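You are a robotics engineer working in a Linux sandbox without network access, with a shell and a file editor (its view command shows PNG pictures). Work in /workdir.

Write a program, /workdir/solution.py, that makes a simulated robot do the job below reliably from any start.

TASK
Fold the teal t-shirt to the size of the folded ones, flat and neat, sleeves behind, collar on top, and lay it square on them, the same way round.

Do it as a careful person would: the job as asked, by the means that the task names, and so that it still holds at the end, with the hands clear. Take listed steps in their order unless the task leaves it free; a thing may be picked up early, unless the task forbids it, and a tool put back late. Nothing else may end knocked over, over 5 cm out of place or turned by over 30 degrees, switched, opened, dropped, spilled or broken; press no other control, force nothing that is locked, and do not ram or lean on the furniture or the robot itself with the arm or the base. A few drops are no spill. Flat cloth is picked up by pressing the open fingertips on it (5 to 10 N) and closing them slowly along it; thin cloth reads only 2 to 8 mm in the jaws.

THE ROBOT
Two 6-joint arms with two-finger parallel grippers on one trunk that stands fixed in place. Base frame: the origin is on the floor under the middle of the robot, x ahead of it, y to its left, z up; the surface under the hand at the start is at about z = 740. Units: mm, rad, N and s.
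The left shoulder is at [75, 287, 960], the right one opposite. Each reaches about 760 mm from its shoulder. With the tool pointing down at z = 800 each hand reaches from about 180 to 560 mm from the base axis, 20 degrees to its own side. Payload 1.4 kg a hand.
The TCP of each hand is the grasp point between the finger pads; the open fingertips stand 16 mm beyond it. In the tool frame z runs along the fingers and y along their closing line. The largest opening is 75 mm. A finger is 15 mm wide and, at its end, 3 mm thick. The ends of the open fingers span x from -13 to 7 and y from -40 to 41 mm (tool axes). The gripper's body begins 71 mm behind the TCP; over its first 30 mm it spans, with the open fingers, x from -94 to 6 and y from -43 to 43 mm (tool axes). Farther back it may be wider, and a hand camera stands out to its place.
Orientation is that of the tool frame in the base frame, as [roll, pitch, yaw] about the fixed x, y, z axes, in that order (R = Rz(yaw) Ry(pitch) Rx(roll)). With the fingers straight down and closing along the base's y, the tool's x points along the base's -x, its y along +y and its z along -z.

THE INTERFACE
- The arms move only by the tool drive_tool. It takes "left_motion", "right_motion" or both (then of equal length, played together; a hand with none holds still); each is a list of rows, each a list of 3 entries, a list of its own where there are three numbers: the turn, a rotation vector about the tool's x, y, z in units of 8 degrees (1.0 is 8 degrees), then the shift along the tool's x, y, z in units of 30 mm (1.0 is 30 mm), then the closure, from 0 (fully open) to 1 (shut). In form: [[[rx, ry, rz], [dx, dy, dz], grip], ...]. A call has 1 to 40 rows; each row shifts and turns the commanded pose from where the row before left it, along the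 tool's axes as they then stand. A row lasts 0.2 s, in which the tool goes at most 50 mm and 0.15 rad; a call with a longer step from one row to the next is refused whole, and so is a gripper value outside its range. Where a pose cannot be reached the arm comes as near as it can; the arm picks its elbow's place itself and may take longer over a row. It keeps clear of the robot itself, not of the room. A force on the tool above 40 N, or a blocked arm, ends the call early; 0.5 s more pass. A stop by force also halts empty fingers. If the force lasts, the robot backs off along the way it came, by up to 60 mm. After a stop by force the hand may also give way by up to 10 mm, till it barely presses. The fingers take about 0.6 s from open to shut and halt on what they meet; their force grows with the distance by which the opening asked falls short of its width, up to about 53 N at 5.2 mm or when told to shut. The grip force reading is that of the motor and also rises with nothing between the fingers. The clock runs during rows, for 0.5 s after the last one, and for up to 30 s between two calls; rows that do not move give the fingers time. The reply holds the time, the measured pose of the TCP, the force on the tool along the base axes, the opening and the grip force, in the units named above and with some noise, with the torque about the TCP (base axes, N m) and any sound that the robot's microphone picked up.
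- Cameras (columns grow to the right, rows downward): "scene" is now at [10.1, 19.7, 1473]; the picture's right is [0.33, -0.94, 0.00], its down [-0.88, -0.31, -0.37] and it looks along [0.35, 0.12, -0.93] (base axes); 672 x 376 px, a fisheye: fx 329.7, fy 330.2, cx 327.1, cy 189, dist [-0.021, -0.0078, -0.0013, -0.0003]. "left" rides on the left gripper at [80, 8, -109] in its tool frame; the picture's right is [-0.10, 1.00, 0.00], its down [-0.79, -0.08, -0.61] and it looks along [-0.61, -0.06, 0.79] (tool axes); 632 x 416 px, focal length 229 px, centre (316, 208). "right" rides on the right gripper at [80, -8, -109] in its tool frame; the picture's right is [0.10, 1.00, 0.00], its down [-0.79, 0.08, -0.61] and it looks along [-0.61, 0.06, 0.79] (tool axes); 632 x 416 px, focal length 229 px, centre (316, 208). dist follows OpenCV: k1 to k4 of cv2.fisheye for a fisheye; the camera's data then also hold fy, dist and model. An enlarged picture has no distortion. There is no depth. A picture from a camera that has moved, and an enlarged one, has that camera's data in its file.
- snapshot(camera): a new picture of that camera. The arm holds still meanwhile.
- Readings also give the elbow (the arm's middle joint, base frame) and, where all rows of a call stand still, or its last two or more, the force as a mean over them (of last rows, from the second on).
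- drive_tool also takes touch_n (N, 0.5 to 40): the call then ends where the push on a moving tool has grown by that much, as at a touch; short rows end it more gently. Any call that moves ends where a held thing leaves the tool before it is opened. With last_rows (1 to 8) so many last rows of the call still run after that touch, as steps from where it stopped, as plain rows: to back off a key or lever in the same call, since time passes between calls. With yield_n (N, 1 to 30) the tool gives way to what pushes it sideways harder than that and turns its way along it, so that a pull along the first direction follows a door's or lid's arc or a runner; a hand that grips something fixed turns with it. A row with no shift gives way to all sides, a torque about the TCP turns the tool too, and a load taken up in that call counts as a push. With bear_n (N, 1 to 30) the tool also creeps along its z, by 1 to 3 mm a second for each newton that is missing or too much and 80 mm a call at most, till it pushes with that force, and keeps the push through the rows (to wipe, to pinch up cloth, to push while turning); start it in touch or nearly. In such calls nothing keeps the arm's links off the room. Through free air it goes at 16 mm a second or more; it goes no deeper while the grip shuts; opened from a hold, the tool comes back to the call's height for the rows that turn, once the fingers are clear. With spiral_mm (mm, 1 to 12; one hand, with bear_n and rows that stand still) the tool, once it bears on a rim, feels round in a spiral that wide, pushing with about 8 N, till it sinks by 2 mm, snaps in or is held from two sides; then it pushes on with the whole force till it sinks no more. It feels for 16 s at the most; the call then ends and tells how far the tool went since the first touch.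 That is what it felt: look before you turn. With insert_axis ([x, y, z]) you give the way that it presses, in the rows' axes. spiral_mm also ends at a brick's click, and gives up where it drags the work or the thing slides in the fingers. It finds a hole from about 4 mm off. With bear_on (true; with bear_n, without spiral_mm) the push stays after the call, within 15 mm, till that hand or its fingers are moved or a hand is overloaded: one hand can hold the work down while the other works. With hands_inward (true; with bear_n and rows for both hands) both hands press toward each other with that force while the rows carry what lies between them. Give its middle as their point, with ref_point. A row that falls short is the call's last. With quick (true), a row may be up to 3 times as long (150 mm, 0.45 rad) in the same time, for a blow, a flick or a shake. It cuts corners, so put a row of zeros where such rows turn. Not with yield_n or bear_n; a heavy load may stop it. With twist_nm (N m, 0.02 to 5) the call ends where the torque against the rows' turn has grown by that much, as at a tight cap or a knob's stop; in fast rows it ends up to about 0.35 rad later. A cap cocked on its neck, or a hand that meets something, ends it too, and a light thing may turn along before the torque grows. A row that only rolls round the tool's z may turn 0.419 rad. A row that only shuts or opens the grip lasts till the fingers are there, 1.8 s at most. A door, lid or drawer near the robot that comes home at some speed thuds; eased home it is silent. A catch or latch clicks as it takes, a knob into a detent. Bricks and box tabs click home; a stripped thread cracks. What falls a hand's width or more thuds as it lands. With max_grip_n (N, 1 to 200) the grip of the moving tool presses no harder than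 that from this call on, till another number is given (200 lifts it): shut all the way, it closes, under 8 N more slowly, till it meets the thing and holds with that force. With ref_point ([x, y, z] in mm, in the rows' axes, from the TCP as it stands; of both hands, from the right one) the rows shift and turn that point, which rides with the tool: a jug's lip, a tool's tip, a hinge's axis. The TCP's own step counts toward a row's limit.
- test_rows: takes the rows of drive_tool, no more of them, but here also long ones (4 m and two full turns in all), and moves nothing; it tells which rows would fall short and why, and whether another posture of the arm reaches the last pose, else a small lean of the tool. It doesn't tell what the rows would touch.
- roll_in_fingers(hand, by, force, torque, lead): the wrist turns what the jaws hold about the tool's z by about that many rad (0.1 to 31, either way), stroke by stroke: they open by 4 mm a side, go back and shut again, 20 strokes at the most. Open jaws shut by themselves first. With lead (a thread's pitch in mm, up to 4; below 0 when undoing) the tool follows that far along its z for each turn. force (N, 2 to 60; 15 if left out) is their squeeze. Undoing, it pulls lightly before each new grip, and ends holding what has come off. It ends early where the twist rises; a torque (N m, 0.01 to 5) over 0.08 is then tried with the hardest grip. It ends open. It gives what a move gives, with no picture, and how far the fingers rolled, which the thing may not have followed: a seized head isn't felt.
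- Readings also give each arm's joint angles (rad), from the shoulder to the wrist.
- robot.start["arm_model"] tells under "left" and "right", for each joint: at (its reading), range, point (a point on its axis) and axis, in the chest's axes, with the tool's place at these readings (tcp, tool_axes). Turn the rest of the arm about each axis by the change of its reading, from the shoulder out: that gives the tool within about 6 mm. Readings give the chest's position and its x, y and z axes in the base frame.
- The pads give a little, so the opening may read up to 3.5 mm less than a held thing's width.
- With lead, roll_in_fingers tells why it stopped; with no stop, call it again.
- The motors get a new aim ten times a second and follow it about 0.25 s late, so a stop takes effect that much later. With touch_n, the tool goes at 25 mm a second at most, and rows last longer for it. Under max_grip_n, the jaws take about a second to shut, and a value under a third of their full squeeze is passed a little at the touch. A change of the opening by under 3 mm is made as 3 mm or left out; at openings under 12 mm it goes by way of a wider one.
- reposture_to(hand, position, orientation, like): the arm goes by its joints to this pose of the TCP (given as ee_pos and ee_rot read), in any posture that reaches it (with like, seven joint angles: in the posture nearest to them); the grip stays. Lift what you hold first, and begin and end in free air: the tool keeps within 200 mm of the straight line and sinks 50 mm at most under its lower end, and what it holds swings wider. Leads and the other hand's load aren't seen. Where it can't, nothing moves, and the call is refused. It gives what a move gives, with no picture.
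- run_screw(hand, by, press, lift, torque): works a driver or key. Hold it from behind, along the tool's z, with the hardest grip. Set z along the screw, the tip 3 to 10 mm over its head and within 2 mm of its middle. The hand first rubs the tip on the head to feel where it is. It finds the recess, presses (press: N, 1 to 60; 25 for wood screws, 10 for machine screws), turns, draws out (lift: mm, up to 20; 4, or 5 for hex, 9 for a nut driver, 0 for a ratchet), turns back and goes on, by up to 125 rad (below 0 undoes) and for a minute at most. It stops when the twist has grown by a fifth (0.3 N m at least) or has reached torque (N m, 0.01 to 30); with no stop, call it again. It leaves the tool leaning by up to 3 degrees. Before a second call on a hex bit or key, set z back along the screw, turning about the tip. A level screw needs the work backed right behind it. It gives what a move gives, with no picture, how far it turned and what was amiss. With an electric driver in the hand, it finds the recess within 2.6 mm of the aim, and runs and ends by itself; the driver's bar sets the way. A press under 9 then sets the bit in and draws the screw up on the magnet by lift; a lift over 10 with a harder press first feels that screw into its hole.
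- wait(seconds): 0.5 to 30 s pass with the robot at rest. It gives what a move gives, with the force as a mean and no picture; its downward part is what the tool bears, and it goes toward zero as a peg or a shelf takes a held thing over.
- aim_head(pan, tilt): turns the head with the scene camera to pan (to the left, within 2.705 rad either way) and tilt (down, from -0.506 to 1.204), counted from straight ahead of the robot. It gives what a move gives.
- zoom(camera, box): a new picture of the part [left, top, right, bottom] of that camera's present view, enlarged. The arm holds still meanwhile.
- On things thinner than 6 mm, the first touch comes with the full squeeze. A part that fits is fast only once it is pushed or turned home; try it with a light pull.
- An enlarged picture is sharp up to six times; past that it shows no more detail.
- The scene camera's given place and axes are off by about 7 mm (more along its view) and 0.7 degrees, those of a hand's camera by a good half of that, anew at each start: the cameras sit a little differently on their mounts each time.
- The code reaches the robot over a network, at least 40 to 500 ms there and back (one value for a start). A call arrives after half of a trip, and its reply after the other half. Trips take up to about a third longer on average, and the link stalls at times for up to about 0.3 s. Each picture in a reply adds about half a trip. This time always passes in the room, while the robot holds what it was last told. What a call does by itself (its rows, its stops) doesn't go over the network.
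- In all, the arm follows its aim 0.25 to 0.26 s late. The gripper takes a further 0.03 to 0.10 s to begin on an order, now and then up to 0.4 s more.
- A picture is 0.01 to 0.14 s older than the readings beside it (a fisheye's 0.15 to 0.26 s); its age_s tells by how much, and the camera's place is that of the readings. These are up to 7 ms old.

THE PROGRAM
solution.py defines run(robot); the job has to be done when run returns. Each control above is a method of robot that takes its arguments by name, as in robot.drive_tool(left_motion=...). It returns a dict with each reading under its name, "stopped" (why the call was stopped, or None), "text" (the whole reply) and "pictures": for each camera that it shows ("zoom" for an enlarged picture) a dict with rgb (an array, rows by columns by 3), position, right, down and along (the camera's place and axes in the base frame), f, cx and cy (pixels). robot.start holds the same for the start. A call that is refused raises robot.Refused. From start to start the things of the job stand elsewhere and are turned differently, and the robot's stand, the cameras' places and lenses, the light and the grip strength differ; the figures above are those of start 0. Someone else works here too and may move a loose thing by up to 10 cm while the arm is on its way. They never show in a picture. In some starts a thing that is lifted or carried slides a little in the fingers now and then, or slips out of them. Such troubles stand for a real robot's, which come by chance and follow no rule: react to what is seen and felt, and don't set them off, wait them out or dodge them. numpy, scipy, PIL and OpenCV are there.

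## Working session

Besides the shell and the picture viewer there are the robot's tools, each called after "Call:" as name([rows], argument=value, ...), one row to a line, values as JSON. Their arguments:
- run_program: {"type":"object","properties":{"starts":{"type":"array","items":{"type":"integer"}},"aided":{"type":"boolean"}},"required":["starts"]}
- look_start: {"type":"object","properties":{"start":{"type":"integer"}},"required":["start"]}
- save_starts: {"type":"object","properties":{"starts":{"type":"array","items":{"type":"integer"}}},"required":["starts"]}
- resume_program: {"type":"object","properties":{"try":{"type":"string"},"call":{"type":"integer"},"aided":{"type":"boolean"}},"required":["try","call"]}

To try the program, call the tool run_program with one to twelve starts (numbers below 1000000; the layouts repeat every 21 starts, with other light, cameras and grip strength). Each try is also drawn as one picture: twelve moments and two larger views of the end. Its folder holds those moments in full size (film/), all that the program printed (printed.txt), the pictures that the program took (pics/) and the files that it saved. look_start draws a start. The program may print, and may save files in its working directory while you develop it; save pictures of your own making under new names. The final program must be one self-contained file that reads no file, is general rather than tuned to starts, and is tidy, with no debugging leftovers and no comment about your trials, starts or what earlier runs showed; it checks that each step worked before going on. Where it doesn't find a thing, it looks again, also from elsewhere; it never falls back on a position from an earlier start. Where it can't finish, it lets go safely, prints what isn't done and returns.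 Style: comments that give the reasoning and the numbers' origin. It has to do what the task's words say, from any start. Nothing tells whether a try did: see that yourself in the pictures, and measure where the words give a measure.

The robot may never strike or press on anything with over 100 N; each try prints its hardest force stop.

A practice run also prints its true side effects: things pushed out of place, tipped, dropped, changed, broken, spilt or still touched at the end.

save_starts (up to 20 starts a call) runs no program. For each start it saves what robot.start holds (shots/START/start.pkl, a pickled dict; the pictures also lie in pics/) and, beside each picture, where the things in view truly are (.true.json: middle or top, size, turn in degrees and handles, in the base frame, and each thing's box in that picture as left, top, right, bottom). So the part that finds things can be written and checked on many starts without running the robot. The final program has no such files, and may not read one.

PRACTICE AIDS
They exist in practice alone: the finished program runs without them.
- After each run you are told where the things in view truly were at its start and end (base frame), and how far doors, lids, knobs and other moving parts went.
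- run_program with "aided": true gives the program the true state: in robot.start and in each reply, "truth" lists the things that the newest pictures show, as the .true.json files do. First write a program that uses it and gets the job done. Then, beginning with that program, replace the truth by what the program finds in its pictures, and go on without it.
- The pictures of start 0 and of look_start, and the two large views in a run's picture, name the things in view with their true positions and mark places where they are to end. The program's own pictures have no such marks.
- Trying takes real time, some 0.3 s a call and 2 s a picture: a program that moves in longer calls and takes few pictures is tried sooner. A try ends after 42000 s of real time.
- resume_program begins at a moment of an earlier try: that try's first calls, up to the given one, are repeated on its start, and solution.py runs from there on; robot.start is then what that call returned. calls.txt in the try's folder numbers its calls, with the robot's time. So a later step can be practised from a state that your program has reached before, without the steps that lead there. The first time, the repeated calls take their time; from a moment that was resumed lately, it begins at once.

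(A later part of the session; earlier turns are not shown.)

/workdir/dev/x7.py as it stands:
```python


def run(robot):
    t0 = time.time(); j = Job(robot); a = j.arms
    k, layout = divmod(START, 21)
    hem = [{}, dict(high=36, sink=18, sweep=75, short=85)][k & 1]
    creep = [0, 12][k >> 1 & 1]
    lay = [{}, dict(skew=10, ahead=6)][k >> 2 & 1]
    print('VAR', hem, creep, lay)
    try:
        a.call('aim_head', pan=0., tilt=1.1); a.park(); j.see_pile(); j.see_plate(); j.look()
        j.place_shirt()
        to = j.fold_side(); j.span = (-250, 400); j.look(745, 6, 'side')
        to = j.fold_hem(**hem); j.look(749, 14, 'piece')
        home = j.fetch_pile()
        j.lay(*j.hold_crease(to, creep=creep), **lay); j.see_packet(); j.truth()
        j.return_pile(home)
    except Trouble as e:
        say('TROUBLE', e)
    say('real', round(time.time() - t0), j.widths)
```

```bash
cd /workdir; cp dev/job.py dev/job_F2.py; cp dev/base.py dev/base_F2.py; cat dev/packets.py dev/ends.py dev/stage.py dev/mock.py; python3 dev/lay.py; ls runs | tr '\n' ' '
```

```text
import sys,glob,os,re; sys.path.insert(0,'dev')
from geo import load,project
import numpy as np, cv2
# packets.py run first count scale ncols : the zooms taken after the last hand picture, one column per try
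run,first,count,sc=sys.argv[1],int(sys.argv[2]),int(sys.argv[3]),float(sys.argv[4]); cols=[]; H=int(300*sc)
for d in sorted(glob.glob(f'runs/{run}*'),key=lambda d:(d[5:8],int(d.split('start')[1].split('_')[0]))):
    last=max(int(os.path.basename(f)[:3]) for f in glob.glob(d+'/pics/*left.png'))
    fs=[f for f in sorted(glob.glob(d+'/pics/*zoom.png')) if int(os.path.basename(f)[:3])>last]; col=[]
    if not fs: continue
    for w in range(first,first+count):
        if not -len(fs)<=w<len(fs): col.append(np.zeros((H,H,3),np.uint8)); continue
        c=load(fs[w])
        def tv(x0,x1,y0,y1,sc):
            X,Y=np.meshgrid(np.arange(x1,x0,-1/sc),np.arange(y1,y0,-1/sc),indexing='ij')
            uv=project(c,np.stack([X,Y,X*0+795],-1)).astype(np.float32)
            return cv2.remap(c['rgb'],uv[...,0],uv[...,1],cv2.INTER_LINEAR),X,Y
        im,X,Y=tv(150,800,-750,100,.3); m=im[...,1].astype(int)+im[...,2]>2.4*im[...,0]+10
        x,y=round(X[m].mean()),round(Y[m].mean())
        im=cv2.resize(tv(x-150,x+150,y-150,y+150,sc)[0],(H,H)); im=np.ascontiguousarray((255*(im/255.)**.7).astype(np.uint8))
        cv2.putText(im,d[9:].replace('start','')+'/'+os.path.basename(fs[w])[:3],(3,14),0,.45,(255,0,0),1); col.append(im)
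    cols.append(np.vstack(col))
n=int(sys.argv[5]) if len(sys.argv)>5 else len(cols)
while len(cols)%n: cols.append(cols[0]*0)
S=np.vstack([np.hstack(cols[i:i+n]) for i in range(0,len(cols),n)]); cv2.imwrite('pics/sheet.png',S[...,::-1]); print(S.shape)
import sys,glob,os; sys.path.insert(0,'dev')
from geo import load,project
import numpy as np, cv2
# usage: ends.py run cols scale which z half : crops centred on the teal blob
run,cols,sc=sys.argv[1],int(sys.argv[2]),float(sys.argv[3]); which=eval(sys.argv[4]); z=float(sys.argv[5]); hx,hy=eval(sys.argv[6])
ims=[]
for d in sorted(glob.glob(f'runs/{run}*'),key=lambda d:(d[5:8],int(''.join(c for c in d.split('start')[1].split('_')[0] if c.isdigit())))):
    fs=sorted(glob.glob(d+'/pics/*zoom.png'))
    for w in which:
        if not -len(fs)<=w<len(fs): continue
        c=load(fs[w])
        def tv(x0,x1,y0,y1,sc):
            X,Y=np.meshgrid(np.arange(x1,x0,-1/sc),np.arange(y1,y0,-1/sc),indexing='ij')
            uv=project(c,np.stack([X,Y,X*0+z],-1)).astype(np.float32)
            return cv2.remap(c['rgb'],uv[...,0],uv[...,1],cv2.INTER_LINEAR),X,Y
        im,X,Y=tv(150,800,-750,500,.3); m=im[...,1].astype(int)+im[...,2]>2.4*im[...,0]+10
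        x,y=round(X[m].mean()),round(Y[m].mean())
        im=tv(x-hx,x+hx,y-hy,y+hy,sc)[0][:int(2*hx*sc)-1,:int(2*hy*sc)-1]; im=np.ascontiguousarray((255*(im/255.)**.75).astype(np.uint8))
        cv2.putText(im,d[5:].replace('start','')+'/'+os.path.basename(fs[w])[:3],(3,14),0,.45,(255,0,0),1); ims.append(im)
while len(ims)%cols: ims.append(ims[0]*0)
S=np.vstack([np.hstack(ims[i:i+cols]) for i in range(0,len(ims),cols)]); cv2.imwrite('pics/sheet.png',S[...,::-1]); print(S.shape)
import sys,glob,os,re; sys.path.insert(0,'dev')
from geo import load,project
import numpy as np, cv2
# usage: stage.py run cols scale tags z half : crops of the zooms that the log marks 'PIC tag n'
run,cols,sc=sys.argv[1],int(sys.argv[2]),float(sys.argv[3]); tags=sys.argv[4].split(','); z=float(sys.argv[5]); hx,hy=eval(sys.argv[6])
ims=[]
for d in sorted(glob.glob(f'runs/{run}*'),key=lambda d:(d[5:8],int(d.split('start')[1]))):
    fs=sorted(glob.glob(d+'/pics/*zoom.png')); names=re.findall(r'PIC (\S+)',open(d+'/log.txt').read())
    for t in tags:
        t,_,i=t.partition(':'); ks=[k for k,n in enumerate(names) if n==t and k<len(fs)]
        if not ks or (i not in ('','*') and not -len(ks)<=int(i)<len(ks)): continue
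        for w in (ks if i=='*' else [ks[int(i or -1)]]):
            c=load(fs[w])
            def tv(x0,x1,y0,y1,sc):
                X,Y=np.meshgrid(np.arange(x1,x0,-1/sc),np.arange(y1,y0,-1/sc),indexing='ij')
                uv=project(c,np.stack([X,Y,X*0+z],-1)).astype(np.float32)
                return cv2.remap(c['rgb'],uv[...,0],uv[...,1],cv2.INTER_LINEAR),X,Y
            im,X,Y=tv(150,800,-750,500,.3); m=im[...,1].astype(int)+im[...,2]>2.4*im[...,0]+10
            if not m.any(): continue
            x,y=round(np.percentile(X[m],[1,99]).mean()),round(np.percentile(Y[m],[1,99]).mean()); g=np.percentile(im[m][:,1],70)
            im=tv(x-hx,x+hx,y-hy,y+hy,sc)[0][:int(2*hx*sc)-1,:int(2*hy*sc)-1]; im=np.ascontiguousarray((255*(im/255.)**(np.log(.55)/np.log(g/255))).astype(np.uint8))
            cv2.putText(im,d[5:].replace('start','')+' '+t+os.path.basename(fs[w])[:3],(3,14),0,.45,(255,0,0),1); ims.append(im)
while len(ims)%cols: ims.append(ims[0]*0)
S=np.vstack([np.hstack(ims[i:i+cols]) for i in range(0,len(ims),cols)]); cv2.imwrite('pics/sheet.png',S[...,::-1]); print(S.shape)
# dry run of solution.py on ideal arms with the pictures of an earlier try: mock.py runs/NNN_startK
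import sys,glob,os,pickle,re,tempfile,numpy as np; sys.path.insert(0,'/workdir/dev')
from geo import load
from scipy.spatial.transform import Rotation as Ro
d=os.path.abspath(sys.argv[1]); start=int(d.split('start')[1])
class Mock:
    class Refused(Exception): pass
    def __init__(s):
        s.st=pickle.load(open(f'/workdir/shots/{min(start%21,19)}/start.pkl','rb')); s.start=dict(s.st); s.n=0
        s.pics={k:[f for f in sorted(glob.glob(f'{d}/pics/*_{k}.png')) if not os.path.basename(f).startswith('000')] for k in ('scene','left','right','zoom')}
    def reply(s,**k):
        s.n+=1; return dict(s.st,stopped=None,text='clock',**k)
    def pic(s,k):
        f=s.pics[k].pop(0) if len(s.pics[k])>1 else s.pics[k][0]
        return s.reply(pictures={k:load(f)})
    def snapshot(s,camera): return s.pic(camera)
    def zoom(s,camera,box):
        assert box[2]>box[0] and box[3]>box[1],box
        return s.pic('zoom')
    def aim_head(s,**k): return s.reply()
    def wait(s,**k): return s.reply()
    def test_rows(s,**k): return s.reply()
    def drive_tool(s,**k):
        ls=[len(k[h+'_motion']) for h in ('left','right') if h+'_motion' in k]; assert len(set(ls))==1 and 0<ls[0]<=40,ls
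        for h in ('left','right'):
            P,R=np.array(s.st[h+'_ee_pos']),Ro.from_euler('xyz',s.st[h+'_ee_rot']).as_matrix()
            for r,t,g in k.get(h+'_motion',[]):
                assert np.linalg.norm(t)*30<=50 and np.linalg.norm(r)*np.radians(8)<=.15 and 0<=g<=1,(r,t,g)
                P=P+R@np.array(t)*30; R=R@Ro.from_rotvec(np.radians(8)*np.array(r)).as_matrix(); s.st[h+'_gripper_width']=max(75*(1-g),6.)
            s.st[h+'_ee_pos'],s.st[h+'_ee_rot']=P.tolist(),Ro.from_matrix(R).as_euler('xyz').tolist()
        s.st['clock']+=.2*ls[0]+.5
        return s.reply()
w=f'/tmp/mock/900_start{sys.argv[2] if len(sys.argv)>2 else start}'; os.makedirs(w,exist_ok=True); os.chdir(w); open('log.txt','w')
g={}; exec(compile(open('/workdir/solution.py').read(),'/workdir/solution.py','exec'),g); m=Mock(); g['run'](m); print('calls',m.n,'clock',m.st['clock'],w+'/log.txt')
0 [190. -12.] 3.0 pile [ 336. -409.] 17.0 rFL 708 rFR 431 NL [ 219. -369.] 688 NR [ 261. -507.] leftedge -285
1 [190.  38.] 3.0 pile [ 289. -291.] -3.0 rFL 629 rFR 346 NL [ 193. -214.] 531 NR [ 185. -358.] leftedge -190
2 [190. -12.] 3.0 pile [ 340. -376.] -18.0 rFL 763 rFR 408 NL [ 267. -277.] 613 NR [ 223. -414.] leftedge -250
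3 [216. -22.] 2.9 pile [ 410. -454.] 14.0 rFL 792 rFR 517 NL [ 296. -408.] 746 NR [ 330. -548.] leftedge -334
4 [272.  90.] 6.8 pile [ 415. -307.] -3.0 rFL 718 rFR 473 NL [ 319. -230.] 590 NR [ 311. -374.] leftedge -206
5 [190. -62.] 3.0 pile [ 306. -453.] 15.0 rFL 736 rFR 422 NL [ 191. -409.] 721 NR [ 228. -548.] leftedge -332
6 [190. -12.] 3.0 pile [ 353. -408.] -15.0 rFL 790 rFR 437 NL [ 275. -313.] 649 NR [ 238. -452.] leftedge -287
7 [296. 120.] 3.1 pile [ 458. -290.] -13.0 rFL 757 rFR 500 NL [ 377. -197.] 590 NR [ 344. -338.] leftedge -172
8 [290.  38.] 3.1 pile [ 478. -333.] 18.0 rFL 731 rFR 553 NL [ 361. -295.] 667 NR [ 405. -432.] leftedge -207
9 [290.  38.] 3.1 pile [ 481. -329.] -13.0 rFL 801 rFR 531 NL [ 400. -236.] 635 NR [ 367. -377.] leftedge -211
10 [276.  94.] 8.0 pile [ 467. -352.] 2.0 rFL 775 rFR 537 NL [ 365. -284.] 658 NR [ 370. -427.] leftedge -253
11 [220.  52.] -0.8 pile [ 337. -369.] -8.0 rFL 732 rFR 411 NL [ 248. -284.] 613 NR [ 228. -426.] leftedge -259
12 [190.  38.] 3.0 pile [ 409. -367.] 9.0 rFL 733 rFR 488 NL [ 299. -312.] 657 NR [ 321. -454.] leftedge -255
13 [190.  88.] 3.0 pile [ 276. -231.] 2.0 rFL 561 rFR 332 NL [ 174. -163.] 476 NR [ 179. -306.] leftedge -132
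14 [180.  50.] 0.8 pile [ 304. -371.] -12.0 rFL 726 rFR 378 NL [ 221. -280.] 602 NR [ 191. -421.] leftedge -254
15 [234. -61.] 2.5 pile [ 362. -482.] 13.0 rFL 793 rFR 485 NL [ 248. -434.] 758 NR [ 281. -575.] leftedge -364
16 [240. -12.] 3.0 pile [ 381. -400.] 5.0 rFL 752 rFR 470 NL [ 275. -337.] 672 NR [ 288. -480.] leftedge -295
17 [240.  88.] 3.0 pile [ 372. -275.] -9.0 rFL 680 rFR 418 NL [ 284. -188.] 537 NR [ 262. -330.] leftedge -163
18 [190. -12.] 3.0 pile [ 287. -370.] -4.0 rFL 698 rFR 368 NL [ 192. -291.] 606 NR [ 182. -435.] leftedge -267
19 [186. -69.] 4.6 pile [ 324. -491.] 11.0 rFL 787 rFR 458 NL [ 212. -439.] 755 NR [ 240. -581.] leftedge -376
002_start1 003_start0 004_start0 005_start0 006_start0 007_start0 008_start0 009_start0 010_start0 011_start0 012_start0 013_start0 013_start19 013_start7 014_start100 014_start121 014_start142 014_start16 014_start163 014_start184 014_start205 014_start226 014_start247 014_start37 014_start58 014_start79 015_start0 015_start34 015_start40 015_start46 015_start58 015_start7 016_start58 017_start0 017_start11 017_start12 017_start16 017_start17 017_start4 018_start0 018_start1 018_start11 018_start12 018_start13 018_start16 018_start17 018_start19 018_start4 018_start9 019_start11 019_start16 019_start17 019_start19 019_start32 019_start37 019_start38 019_start40 019_start53 019_start58 019_start59 019_start9 020_start116 020_start24 020_start35 020_start43 020_start49 020_start61 020_start65 020_start73 020_start75 020_start8 020_start84 020_start97 021_start116 021_start73 021_start75 021_start8 022_start115 022_start126 022_start139 022_start26 022_start29 022_start39 022_start45 022_start48 022_start56 022_start57 022_start64 022_start70 023_start252 023_start257 023_start264 023_start269 024_start252 024_start257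 024_start259 024_start264 024_start265 024_start269 025_start269 026_start269 027_start269 028_start269 029_start0 029_start1 030_start269 031_start336 031_start351 031_start359 031_start375 031_start381 031_start397 031_start404 031_start409 031_start426 031_start449 031_start471 031_start496 
```

View /workdir/pics/sheet.png

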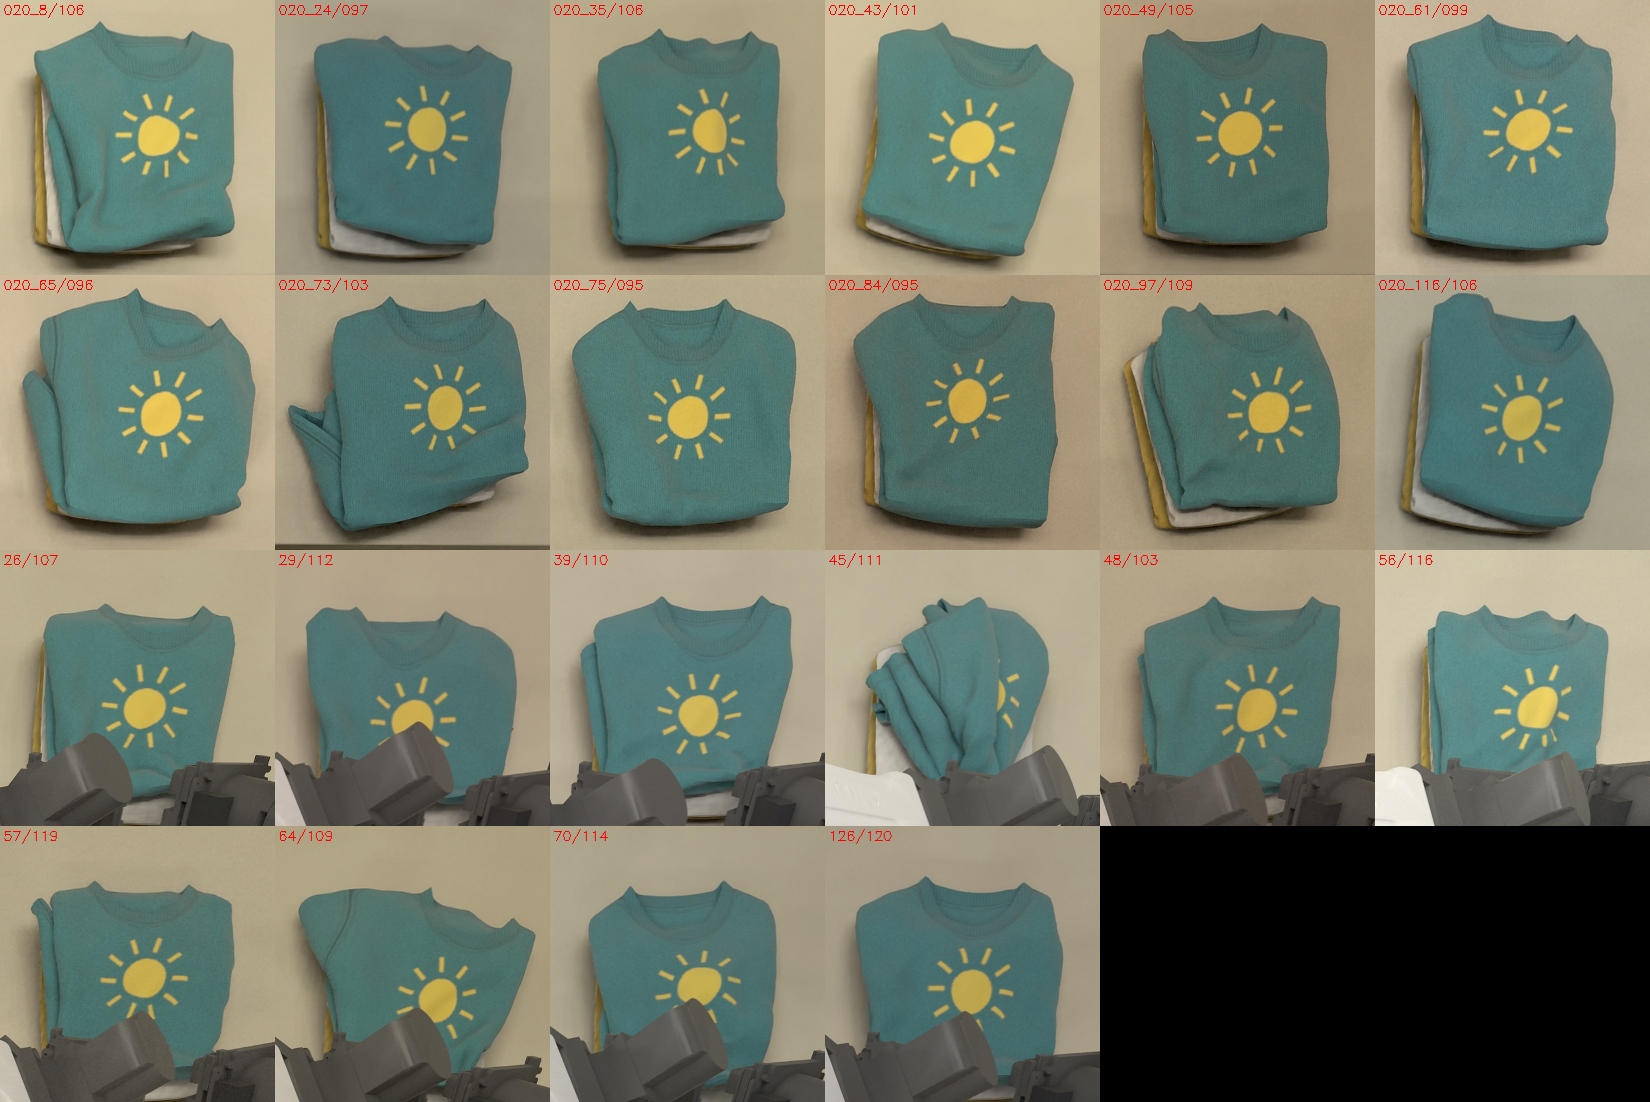

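View /workdir/start0/pics/000_scene.png

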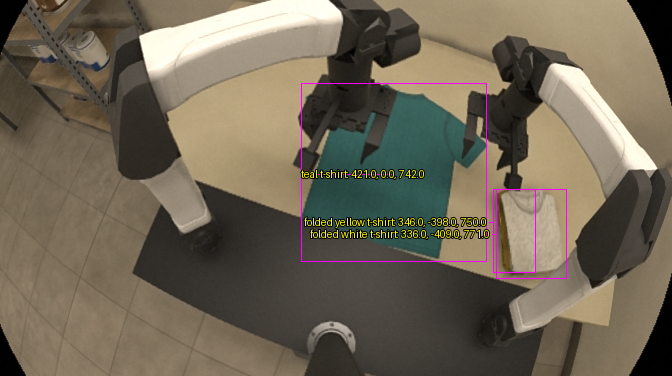

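```bash
cd /workdir; for d in runs/020_* runs/022_*; do echo "== $d"; grep -E "^roll|strip|PINCH|packet" $d/log.txt | tail -n +5 | cut -c1-210 | sed -E 's/ e[-0-9,]+ r[-0-9,]+ F[-0-9,]+//g' | head -8; done | head -150
```

```text
== runs/020_start116
roll -1 u -13 433 v -92:83 -96:82 -101:78 -98:82 -96:81
  strip [215.9 -26.6   0. ] -0.4 445 177 u -1 445 v -84:95 -89:90 -92:87 -90:90 -88:91
[73 t=179] PINCH | l 431,35,755 a-90,22,1 w7.0 | r 425,-92,751 a90,24,-0 w6.1
== runs/020_start24
roll 1 u -14 433 v -100:94 -83:98 -80:102 -81:105 -79:109
  strip [206.2  16.7   0. ] 2.0 438 194 u -5 438 v -101:91 -90:92 -90:93 -93:92 -95:93
[66 t=145] PINCH | l 404,88,754 a-88,23,0 w4.0 | r 409,-39,748 a92,22,-0 w5.5
== runs/020_start35
roll -1 u -11 416 v -94:93 -94:83 -94:82 -92:87 -91:86
  strip [199.  -25.7   0. ] 0.3 427 189 u -1 427 v -88:101 -89:88 -90:86 -88:90 -87:91
[71 t=172] PINCH | l 389,33,751 a-90,23,-0 w6.0 | r 392,-85,753 a91,23,-1 w6.6
== runs/020_start43
roll -1 u -18 423 v -91:93 -93:91 -94:93 -92:98 -93:99
  strip [192.  -21.5   0. ] 0.5 441 184 u -1 441 v -90:93 -93:91 -95:92 -94:95 -95:98
[71 t=167] PINCH | l 399,24,755 a-91,35,1 w6.2 | r 398,-68,751 a92,35,-1 w5.5
== runs/020_start49
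roll -1 u -6 447 v -86:105 -88:102 -90:96 -92:87 -92:84
  strip [245.4  -9.    0. ] -2.3 440 192 u -10 440 v -96:95 -94:95 -92:94 -90:89 -87:87
[72 t=173] PINCH | l 455,30,757 a-93,35,1 w5.1 | r 452,-69,760 a87,33,-1 w5.8
== runs/020_start61
roll 1 u -11 436 v -106:103 -91:106 -96:106 -98:102 -93:101
  strip [206.   20.4   0. ] -0.4 441 209 u -7 441 v -111:98 -97:101 -100:102 -101:99 -97:98
[66 t=171] PINCH | l 413,79,762 a-91,34,1 w5.9 | r 412,-36,749 a90,34,-1 w6.4
== runs/020_start65
roll 1 u -13 429 v -93:97 -86:99 -85:98 -85:96 -89:95
  strip [202.   19.8   0. ] 0.1 437 190 u -5 437 v -98:92 -91:94 -90:93 -91:90 -97:89
[66 t=153] PINCH | l 407,83,760 a-90,30,1 w4.8 | r 403,-39,758 a90,29,-0 w5.5
== runs/020_start73
roll -1 u -13 430 v -77:109 -87:102 -96:91 -102:85 -103:72
  strip [236.9  -2.9   0. ] -4.7 436 185 u -5 436 v -92:94 -94:95 -95:92 -92:94 -88:87
[71 t=172] PINCH | l 442,43,751 a-94,29,1 w5.5 | r 436,-78,752 a86,31,-1 w7.0
== runs/020_start75
roll -1 u -16 436 v -93:111 -96:106 -96:98 -93:93 -89:90
  strip [200.9 -11.9   0. ] -1.4 444 206 u -5 444 v -102:104 -100:101 -100:96 -93:93 -88:93
[65 t=140] PINCH | l 410,45,750 a-92,30,0 w7.3 | r 408,-84,749 a89,30,-1 w5.9
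== runs/020_start8
roll -1 u -11 434 v -85:89 -89:81 -91:86 -89:92 -89:97
  strip [234.  -23.8   0. ] 0.8 442 174 u -5 442 v -81:90 -87:83 -90:87 -90:90 -91:95
[73 t=162] PINCH | l 444,8,762 a-90,45,1 w6.3 | r 438,-65,759 a91,42,0 w6.1
== runs/020_start84
roll 1 u -4 431 v -85:97 -81:99 -83:99 -84:96 -80:92
  strip [209.   23.7   0. ] -0.3 432 183 u -3 432 v -95:88 -89:91 -91:92 -91:89 -87:86
[66 t=150] PINCH | l 411,50,758 a-92,48,1 w6.2 | r 399,-21,754 a89,42,0 w6.2
== runs/020_start97
roll -1 u -14 420 v -89:98 -89:88 -92:84 -92:87 -90:79
  strip [205.  -18.9   0. ] -0.9 432 189 u -4 432 v -90:101 -87:89 -90:86 -88:91 -86:87
[75 t=160] PINCH | l 409,-5,755 a-94,49,3 w6.3 | r 400,-59,755 a89,44,0 w5.3
== runs/022_start115
== runs/022_start126
roll 1 u -13 439 v -108:99 -84:103 -83:104 -79:103 -74:101
  strip [203.8  16.8   0. ] 2.0 u -5 443 v -111:97 -90:97 -93:95 -92:90 -90:86 sun [[314.1  -1.5]]
[82 t=167] PINCH | l 414,93,754 a-88,23,1 w6.4 | r 417,-39,749 a92,23,-1 w6.2
  packet top 123.0 bottom -59.0 far [-110.  106.] mid [-113.   98.] near [-114.   88.] sun []
  packet top 120.0 bottom -102.0 far [-104.  121.] mid [-104.  116.] near [-99. 104.] sun []
  packet top 120.0 bottom -118.0 far [-104.  121.] mid [-104.  116.] near [-98. 103.] sun [[-1. -6.]]
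  packet top 160.0 bottom -81.0 far [-96. 133.] mid [-102.  119.] near [-107.  110.] sun [[35. -4.]]
  packet top 128.0 bottom -113.0 far [-104.  125.] mid [-104.  114.] near [-102.  112.] sun [[-0. -9.]]
== runs/022_start139
roll -1 u -9 419 v -91:72 -89:75 -94:73 -97:76 -97:69
  strip [205.8 -29.    0. ] -0.3 u -5 423 v -82:82 -79:85 -83:83 -86:87 -86:83 sun [[292.  -16.8]]
[76 t=163] PINCH | l 387,36,756 a-91,22,-1 w0.0 | r 394,-106,752 a89,19,-1 w5.0
[84 t=174] PINCH | l 363,55,757 a-90,16,-6 w0.0
[92 t=185] PINCH | l 394,31,779 a-89,21,1 w0.0
== runs/022_start26
roll 1 u -6 430 v -69:97 -76:97 -80:97 -83:93 -80:87
  strip [206.9  29.3   0. ] -1.6 u -4 435 v -83:83 -86:86 -88:89 -88:88 -83:84 sun [[304.6   2. ]]
[70 t=157] PINCH | l 412,69,753 a-93,29,1 w4.8 | r 405,-21,752 a90,28,-1 w5.3
  packet top 121.0 bottom -91.0 far [-106.   97.] mid [-101.   89.] near [-69.  88.] sun [[  9. -13.]]
  packet top 121.0 bottom -88.0 far [-112.   95.] mid [-106.   89.] near [-94.  83.] sun [[  8. -19.]]
  packet top 121.0 bottom -99.0 far [-112.   95.] mid [-107.   89.] near [-102.   82.] sun [[ 10. -20.]]
  packet top 163.0 bottom -73.0 far [-115.   80.] mid [-99.  89.] near [-81.  65.] sun [[ 35. -30.]]
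  packet top 143.0 bottom -85.0 far [-103.   84.] mid [-116.   78.] near [-115.   63.] sun [[ 26. -36.]]
== runs/022_start29
roll -1 u -2 442 v -94:81 -95:78 -96:82 -95:87 -92:87
  strip [263.  -29.7   0. ] 0.9 u -3 443 v -85:90 -87:86 -90:88 -91:92 -89:90 sun [[307.5  -5.1]]
[77 t=168] PINCH | l 471,37,749 a-88,25,1 w4.3 | r 471,-88,753 a91,26,-0 w3.4
  packet top 133.0 bottom -43.0 far [-118.   96.] mid [-118.   90.] near [-108.   86.] sun []
  packet top 122.0 bottom -86.0 far [-110.  118.] mid [-110.  112.] near [-100.   99.] sun []
  packet top 122.0 bottom -97.0 far [-110.  119.] mid [-110.  112.] near [-94. 100.] sun [[5. 2.]]
  packet top 133.0 bottom -86.0 far [-93. 135.] mid [-93. 126.] near [-77. 118.] sun [[15. 17.]]
  packet top 131.0 bottom -97.0 far [-94. 130.] mid [-94. 124.] near [-77. 125.] sun [[ 7. 19.]]
== runs/022_start39
roll 1 u -19 430 v -88:99 -84:102 -68:102 -66:100 -64:99
  strip [209.1  23.1   0. ] 1.8 u -17 429 v -97:90 -96:90 -83:87 -84:82 -85:80 sun [[290.3  -2.5]]
[72 t=164] PINCH | l 403,85,755 a-89,27,1 w5.0 | r 404,-19,745 a93,27,-0 w5.5
  packet top 123.0 bottom -94.0 far [-118.  108.] mid [-117.  103.] near [-97.  91.] sun [[ -7. -22.]]
  packet top 123.0 bottom -93.0 far [-116.  114.] mid [-113.  111.] near [-92.  95.] sun [[ -8. -16.]]
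  packet top 123.0 bottom -104.0 far [-116.  113.] mid [-113.  111.] near [-97.  95.] sun [[ -7. -17.]]
  packet top 113.0 bottom -109.0 far [-113.  121.] mid [-113.  119.] near [-91. 106.] sun [[-14. -10.]]
  packet top 142.0 bottom -80.0 far [-117.  116.] mid [-109.  110.] near [-94.  97.] sun [[ 14. -14.]]
== runs/022_start45
roll 1 u -13 433 v -83:103 -70:102 -65:103 -69:101 -55:101
  strip [210.2  28.4   0. ] 1.1 u -9 437 v -97:89 -86:86 -83:85 -89:82 -76:80 sun [[304.2   7.4]]
[69 t=161] PINCH | l 407,106,750 a-89,20,-0 w4.2 | r 414,-34,750 a91,21,-0 w0.0
[78 t=178] PINCH | r 402,-46,753 a90,15,0 w1.7
  packet top 144.0 bottom -32.0 far [-46. 132.] mid [-31. 119.] near [76. 87.] sun [[40. 41.]]
  packet top 140.0 bottom -60.0 far [-93. 104.] mid [-86.  95.] near [-49.  43.] sun []
  packet top 135.0 bottom -63.0 far [-96.  93.] mid [-91.  91.] near [-45.  47.] sun []
  packet top 135.0 bottom -91.0 far [-96.  93.] mid [-91.  91.] near [-50.  45.] sun []
== runs/022_start48
roll 1 u -5 439 v -84:109 -85:105 -89:98 -86:89 -83:84
  strip [207.   29.8   0. ] -2.4 u -4 446 v -94:95 -95:95 -95:93 -89:88 -82:86 sun [[309.8 -12.3]]
[68 t=137] PINCH | l 424,86,757 a-92,24,1 w4.3 | r 416,-47,753 a88,22,-1 w6.5
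  packet top 122.0 bottom -95.0 far [-110.  110.] mid [-106.  105.] near [-96.  94.] sun [[ -2. -24.]]
  packet top 118.0 bottom -96.0 far [-110.  108.] mid [-107.  104.] near [-97.  96.] sun []
  packet top 118.0 bottom -115.0 far [-110.  108.] mid [-108.  104.] near [-101.   95.] sun [[ -4. -24.]]
  packet top 85.0 bottom -145.0 far [-98. 115.] mid [-96. 125.] near [-87. 122.] sun [[-36.  -6.]]
== runs/022_start56
roll -1 u -10 424 v -104:76 -106:73 -106:75 -106:77 -104:76
  strip [200.  -36.2   0. ] 0.2 u -0 434 v -88:97 -90:89 -91:90 -91:91 -90:92 sun [[299.1  -3.6]]
[80 t=177] PINCH | l 398,28,750 a-88,23,0 w4.9 | r 401,-100,751 a90,23,-1 w6.4
  packet top 123.0 bottom -60.0 far [-90. 111.] mid [-86. 107.] near [-84.  96.] sun [[ 12. -16.]]
  packet top 119.0 bottom -61.0 far [-100.   96.] mid [-96.  92.] near [-90.  86.] sun [[  9. -25.]]
  packet top 118.0 bottom -107.0 far [-100.   96.] mid [-98.  92.] near [-100.   87.] sun [[  8. -27.]]
  packet top 99.0 bottom -126.0 far [-86. 107.] mid [-86. 106.] near [-81. 105.] sun [[-12. -14.]]
  packet top 120.0 bottom -105.0 far [-87. 106.] mid [-84. 107.] near [-78. 109.] sun [[  9. -12.]]
== runs/022_start57
roll 1 u -18 430 v -96:87 -76:92 -69:95 -64:98 -53:100
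  strip [228.2  12.6   0. ] 3.8 u -11 433 v -94:88 -82:87 -81:82 -83:80 -77:76 sun [[303.8   6.2]]
[83 t=187] PINCH | l 424,82,750 a-87,23,1 w6.4 | r 428,-32,743 a94,22,-0 w4.8
  packet top 125.0 bottom -70.0 far [-106.  117.] mid [-106.  108.] near [-90.  98.] sun []
  packet top 120.0 bottom -57.0 far [-112.  106.] mid [-112.   96.] near [-96.  91.] sun []
  packet top 118.0 bottom -103.0 far [-112.  106.] mid [-112.   97.] near [-95.  92.] sun [[ 17. -15.]]
  packet top 168.0 bottom -58.0 far [-129.   92.] mid [-125.   86.] near [-105.   54.] sun [[ 61. -35.]]
  packet top 131.0 bottom -97.0 far [-111.  104.] mid [-112.  105.] near [-96. 104.] sun [[ 24. -19.]]
== runs/022_start64
roll -1 u -22 413 v -100:67 -98:70 -96:70 -94:76 -88:77
  strip [197.9 -37.8   0. ] 1.5 u -10 424 v -84:84 -83:85 -84:82 -85:85 -84:88 sun [[293.6  -5.3]]
[75 t=153] PINCH | l 387,17,754 a-89,27,1 w1.9 | r 388,-95,759 a92,26,-1 w6.2
  packet top 124.0 bottom -42.0 far [-107.  137.] mid [-104.  107.] near [-81.  67.] sun []
  packet top 124.0 bottom -58.0 far [-120.  137.] mid [-110.  109.] near [-75.  75.] sun []
  packet top 121.0 bottom -99.0 far [-118.  136.] mid [-111.  108.] near [-85.  86.] sun [[  5. -24.]]
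  packet top 124.0 bottom -103.0 far [-101.  154.] mid [-93. 123.] near [-62. 109.] sun [[ 4. -4.]]
  packet top 123.0 bottom -101.0 far [-100.  155.] mid [-93. 122.] near [-63. 108.] sun [[ 5. -4.]]
== runs/022_start70
roll -1 u 14 449 v -92:54 -90:79 -91:70 -95:65 -94:55
  strip [293.5 -24.5   0. ] -1.9 u -4 430 v -88:74 -82:89 -80:80 -81:91 -76:72 sun [[304.5 -12.1]]
[76 t=182] PINCH | l 491,17,745 a-93,27,1 w3.4 | r 487,-75,744 a88,28,0 w6.5
  packet top 122.0 bottom -100.0 far [-101.   84.] mid [-101.   85.] near [-96.  85.] sun []
  packet top 125.0 bottom -97.0 far [-95. 109.] mid [-95. 102.] near [-91.  93.] sun []
  packet top 124.0 bottom -119.0 far [-96. 109.] mid [-96. 102.] near [-93.  93.] sun [[ 12. -12.]]
  packet top 118.0 bottom -123.0 far [-87. 116.] mid [-88. 112.] near [-82. 106.] sun [[ 8. -2.]]
  packet top 111.0 bottom -131.0 far [-99. 104.] mid [-99. 101.] near [-94.  93.] sun [[  2. -14.]]
```

```bash
cd /workdir; cat dev/x4.py | head -60; ls runs/022_start39/pics; diff dev/base.py dev/base_F1.py
```

```text
def run(robot):
    t0 = time.time(); j = Job(robot); a = j.arms
    k, layout = divmod(START, 21)
    try:
        a.call('aim_head', pan=0., tilt=1.1); a.park(); j.see_pile(); j.look()
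        f, _ = j.edge_frame(1)
        if f.origin[0] > 255:
            j.press_slide({h: (f.at(35, SIDE[h] * 95), 0) for h in HANDS}, CLOTH, np.array([232. - f.origin[0], 0, 0]), 7)
            j.look()
        p = j.shirt.points; near = p[p[:, 0] < p[:, 0].min() + 120]
        side = -1 if near[:, 1].min() + near[:, 1].max() > 26 else 1
        to = j.fold_side(side); j.look(745, 6); print(j.profile(to)); j.span = (-330, 330)
        to = j.roll_over(side); j.look(747, 10); say('roll', side, j.profile(to))
        home = j.see_pile()
        goal = Frame((375, j.shirt.points[:, 1].min() - 125), 0)
        j.shift_pile(goal, 2)
        v = k % 4
        j.lay(**[dict(inset=46, lean=42, hang=42), dict(inset=24, lean=22, hang=45), dict(inset=36, lean=32, hang=45), dict(inset=26, lean=28, hang=28)][v]); say(v, j.see_packet())
        shift = home.origin - j.pile.origin
        j.press_slide({'right': (j.pile.origin, j.pile.angle)}, PILE_TOP + 15, shift * (1 + 10 / max(np.linalg.norm(shift), 20)), 7, (home.angle - j.pile.angle) * 1.15)
        j.pile = home; say(j.see_packet())
    except Trouble as e:
        say('TROUBLE', e)
    say('real', round(time.time() - t0), j.widths)
000_left.json
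000_left.png
000_right.json
000_right.png
000_scene.json
000_scene.png
004_scene.json
004_scene.png
005_zoom.json
005_zoom.png
008_right.json
008_right.png
018_left.json
018_left.png
039_zoom.json
039_zoom.png
042_right.json
042_right.png
054_left.json
054_left.png
073_zoom.json
073_zoom.png
074_scene.json
074_scene.png
075_scene.json
075_scene.png
083_scene.json
083_scene.png
085_left.json
085_left.png
086_right.json
086_right.png
101_zoom.json
101_zoom.png
110_zoom.json
110_zoom.png
115_zoom.json
115_zoom.png
123_zoom.json
123_zoom.png
131_zoom.json
131_zoom.png
140_zoom.json
140_zoom.png
10d9
< TRY = int(os.path.basename(os.getcwd())[:3]) if os.path.basename(os.getcwd())[:3].isdigit() else 0
```

```bash
cd /workdir; for s in 139 45 64 29 70; do echo "== $s"; sed -n '/strip/,/packet/p' runs/022_start$s/log.txt | grep -v track | cut -c1-230 | head -22; done; cat runs/022_start115/log.txt | tail -5 | cut -c1-250
```

```text
== 139
  strip [205.8 -29.    0. ] -0.3 u -5 423 v -82:82 -79:85 -83:83 -86:87 -86:83 sun [[292.  -16.8]]
   reg d[-20.4   4.    4.2] r[0.1 1.4 0.6] miss 0.51 n331 sd[3.2 1.5 1.9][0.8 0.6 0.8] sun[ 0.3 -0.1]
   reg d[-18.3 -23.5   7.1] r[-1.4 -0.5  1.9] miss 0.53 n280 sd[2.8 1.5 2.4][0.9 0.6 0.5] sun[ 0.3 -0.1]
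   landed left [ 2.   3.2 11.9] [-90.5  21.7   0.8] [-90.3  22.    0. ]
   landed right [  6.1 -11.8   7.7] [90.2 20.1 -2. ] [89.7 22.   0. ]
[75 t=160] pinch | l 390,37,759 a-90,22,-0 e-3,1,0 r-0,1,0 F-1,4,2 w7.6 | r 393,-104,754 a89,20,-1 e-4,-2,-0 r0,1,-1 F0,-2,3 w11.6
    ! stopped in row 13 (right hand): the held thing left the tool; the commanded pose is now the measured one
[76 t=163] PINCH | l 387,36,756 a-91,22,-1 e0,0,0 r0,0,0 F0,7,9 w0.0 | r 394,-106,752 a89,19,-1 e0,0,0 r0,0,0 F-1,-5,9 w5.0
   crept [-7.  -0.3 -3.2] [-2.7 -4.4 -2.3]
   reg d[-6.8 13.   9.8] r[1.6 3.2 2.6] miss 0.81 n347 sd[3.1 1.4 1.7][1.1 0.7 0.8] sun[-0.1 -0.4]
   landed left [ 2.5  2.5 31.4] [-89.6  21.9   0.8] [-90.3  22.    0. ]
[84 t=174] PINCH | l 363,55,757 a-90,16,-6 e0,0,0 r0,0,0 F0,4,2 w0.0
   crept [-30.8  24.2 -21.6]
   reg d[-14.3  16.6  12.3] r[3.3 2.1 3.9] miss 0.56 n267 sd[3.  1.2 1.7][0.9 0.7 0.7] sun[-0.  -0.4]
   landed left [ 0.8  4.8 32.4] [-89.9  21.4   0.4] [-90.3  22.    0. ]
[92 t=185] PINCH | l 394,31,779 a-89,21,1 e0,0,0 r0,0,0 F2,3,10 w0.0
   crept [ 2.1  3.3 -0.3]
TROUBLE no hold
real 1697 [2.3, 3.6, 3.3, 3.6, 0.0, 5.0, 0.0, 0.0]
== 45
  strip [210.2  28.4   0. ] 1.1 u -9 437 v -97:89 -86:86 -83:85 -89:82 -76:80 sun [[304.2   7.4]]
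   reg d[-3.5  6.9  0.7] r[3.6 2.2 0.4] miss 0.35 n233 sd[3.2 2.3 3.5][0.9 0.8 0.7] sun[ 0.3 -0.1]
   reg d[ -1.9 -26.8   1.3] r[-2.9 -2.   1.3] miss 0.38 n270 sd[2.6 1.5 2.5][0.8 0.6 0.7] sun[0.5 0.1]
   landed left [-4.4  5.8  4.1] [-89.2  21.4  -0.7] [-88.9  22.    0. ]
   landed right [ 3.7 -3.   9.3] [91.1 21.9 -0.3] [91.1 22.   0. ]
[68 t=153] pinch | l 407,104,751 a-89,21,-0 e3,2,0 r0,-1,0 F0,2,5 w13.4 | r 415,-32,755 a91,22,-1 e1,-0,-1 r0,-0,-0 F1,-3,3 w13.2
    ! stopped in row 10 (left hand): the held thing left the tool; the commanded pose is now the measured one
[69 t=161] PINCH | l 407,106,750 a-89,20,-0 e0,0,0 r0,0,0 F-1,6,9 w4.2 | r 414,-34,750 a91,21,-0 e0,0,0 r0,0,0 F-0,-8,8 w0.0
   crept [ 3.2  4.4 -1. ] [ 0.3 -1.6 -6. ]
   reg d[  3.6 -30.2   6. ] r[-3.4 -1.   1.3] miss 0.75 n329 sd[2.7 1.3 1.9][1.  0.6 0.7] sun[-0.   0.2]
   landed right [ 3.7 -6.4 26.1] [91.  20.4 -1.7] [91.1 22.   0. ]
[77 t=171] pinch | r 402,-46,754 a90,15,0 e-11,-15,-19 r-5,2,-1 F0,1,5 w3.6
    ! stopped in row 13 (right hand): the held thing left the tool; the commanded pose is now the measured one
[78 t=178] PINCH | r 402,-46,753 a90,15,0 e0,0,0 r0,0,0 F-0,-4,11 w1.7
   crept [-12.1 -15.8 -20.5]
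[81 t=187] far | l 531,-122,1017 a-93,45,35 e3,-0,2 r-0,-0,1 F-3,4,-2 w4.2 | r 517,-265,1008 a86,45,-35 e3,-1,-6 r-0,-0,-1 F-3,1,-1 w0.0
[84 t=193] laid | l 314,-109,808 a-93,27,36 e5,-3,3 r-0,-1,1 F0,-0,3 w4.2 | r 307,-252,807 a86,27,-36 e-1,2,-8 r0,1,1 F-0,-2,2 w0.0
  packet top 144.0 bottom -32.0 far [-46. 132.] mid [-31. 119.] near [76. 87.] sun [[40. 41.]]
== 64
  strip [197.9 -37.8   0. ] 1.5 u -10 424 v -84:84 -83:85 -84:82 -85:85 -84:88 sun [[293.6  -5.3]]
   reg d[-20.   25.9  -0.3] r[4.7 0.5 2.3] miss 0.22 n193 sd[2.8 2.2 3.5][0.9 0.7 0.7] sun[0.5 0. ]
   reg d[-23.7  -6.1  12.4] r[-0.4  2.  -2.6] miss 0.61 n200 sd[2.9 1.7 1.3][0.7 0.6 0.7] sun[ 0.5 -0. ]
   landed left [ 2.7 -4.7  9.9] [-89.2  27.4   0.9] [-88.5  26.    0. ]
   landed right [ 7.3 -3.8 11.9] [90.9 26.3 -1.5] [91.5 26.   0. ]
[75 t=153] PINCH | l 387,17,754 a-89,27,1 e0,0,0 r0,0,0 F-4,8,8 w1.9 | r 388,-95,759 a92,26,-1 e0,0,0 r0,0,0 F-1,-7,7 w6.2
   crept [ 2.  -0.7 -2.6] [-4.5 -2.  -0.3]
[78 t=162] far | l 500,-196,1007 a-94,51,38 e-3,-4,-4 r-0,1,0 F-5,4,-1 w1.6 | r 495,-313,1008 a86,50,-35 e3,1,-7 r-0,0,1 F-3,2,-1 w5.9
[81 t=169] laid | l 288,-178,805 a-95,29,35 e-1,-2,-5 r1,-0,-1 F-0,1,1 w1.6 | r 280,-298,806 a86,30,-35 e0,6,-6 r2,1,2 F1,-2,-1 w5.9
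  packet top 124.0 bottom -42.0 far [-107.  137.] mid [-104.  107.] near [-81.  67.] sun []
== 29
  strip [263.  -29.7   0. ] 0.9 u -3 443 v -85:90 -87:86 -90:88 -91:92 -89:90 sun [[307.5  -5.1]]
   reg d[ 1.7 20.6  1.5] r[0.6 0.4 3.7] miss 0.60 n379 sd[3.3 1.4 1.9][0.9 0.6 0.8] sun[ 0.3 -0.7]
   reg d[ 1.8 -0.9  8.7] r[-1.1 -2.5 -2.6] miss 0.38 n248 sd[2.9 1.4 1.6][0.6 0.5 0.6] sun[0.1 0.1]
   landed left [-0.9 -0.4  2.3] [-88.   25.8   0.1] [-89.1  26.    0. ]
   landed right [-0.1 -0.5  7.8] [91.4 25.9 -0.2] [90.9 26.   0. ]
[76 t=166] pinch | l 470,36,751 a-88,25,1 e4,3,1 r1,-1,0 F-0,2,5 w16.1 | r 472,-88,755 a91,26,-1 e3,1,0 r0,-1,-0 F0,-3,4 w15.5
    ! stopped in row 10 (left hand): the held thing left the tool; the commanded pose is now the measured one
[77 t=168] PINCH | l 471,37,749 a-88,25,1 e0,0,0 r0,0,0 F-3,6,8 w4.3 | r 471,-88,753 a91,26,-0 e0,0,0 r0,0,0 F-4,-7,7 w3.4
   crept [4.6 4.  0.1] [ 2.1  1.1 -1.8]
[80 t=177] far | l 529,-178,1007 a-92,52,38 e-9,-4,-2 r-1,2,-1 F-4,3,-1 w4.3 | r 530,-305,1010 a86,50,-35 e-3,7,-3 r1,0,0 F-4,3,-2 w3.1
[83 t=184] laid | l 323,-179,810 a-91,32,35 e-5,-16,5 r-3,-0,-2 F-1,1,1 w4.3 | r 320,-303,806 a89,30,-35 e-4,11,-4 r2,1,1 F-0,1,-1 w3.1
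  packet top 133.0 bottom -43.0 far [-118.   96.] mid [-118.   90.] near [-108.   86.] sun []
== 70
  strip [293.5 -24.5   0. ] -1.9 u -4 430 v -88:74 -82:89 -80:80 -81:91 -76:72 sun [[304.5 -12.1]]
   reg d[-2.6 -2.2  4. ] r[-0.9 -5.3  0.1] miss 0.59 n396 sd[2.7 1.5 1.9][0.7 0.5 0.7] sun[ 0.1 -1.6]
   reg d[-10.7  18.9   3. ] r[-1.6 -2.9 -6.7] miss 1.43 n179 sd[3.4 5.2 1.5][1.3 0.6 1.3] sun[1.  1.6]
   landed left [-2.5 -3.3 -1.9] [-92.5  26.2  -0.1] [-91.9  26.    0. ]
   landed right [ 1.   4.  -3.7] [88.4 26.5 -0.2] [88.1 26.   0. ]
[75 t=180] pinch | l 491,17,746 a-93,27,1 e6,-2,1 r-1,-1,-0 F-1,2,5 w6.1 | r 487,-76,745 a88,28,-0 e2,2,2 r1,-0,-0 F3,-0,3 w8.0
    ! stopped in row 13 (left hand): the held thing left the tool; the commanded pose is now the measured one
[76 t=182] PINCH | l 491,17,745 a-93,27,1 e0,0,0 r0,0,0 F-2,4,9 w3.4 | r 487,-75,744 a88,28,0 e0,0,0 r0,0,0 F2,-3,8 w6.5
   crept [ 6.  -3.  -0.5] [1.9 3.4 0.6]
[79 t=192] far | l 531,-179,1006 a-92,50,40 e-9,-3,-7 r0,2,-1 F1,-1,2 w3.0 | r 535,-285,1010 a88,49,-35 e-1,2,-3 r-1,0,-1 F-3,4,-1 w6.1
[82 t=199] laid | l 323,-171,805 a-92,29,35 e-3,-1,-5 r0,0,-1 F0,2,2 w3.0 | r 322,-281,806 a89,30,-35 e-2,3,-3 r0,0,1 F-0,-1,2 w6.1
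  packet top 122.0 bottom -100.0 far [-101.   84.] mid [-101.   85.] near [-96.  85.] sun []
   reg d[ 10.6 -29.7  -2.8] r[-2.1 -0.9  0.3] miss 0.50 n37 sd[12.8  7.8  3.6][2.6 2.5 2.7] sun[]
[35 t=86] near | r 681,81,762 a-5,54,44 e6,-17,2 r-11,-2,3 F-1,-1,1 w40.0
    ! stopped in row 8 (right hand): the force on the tool passed its limit at 40 N (the readings are from after the stop); the commanded pose is now the measured one
TROUBLE a move was cut short near
real 880 [2.6, 2.2, 3.0]
```

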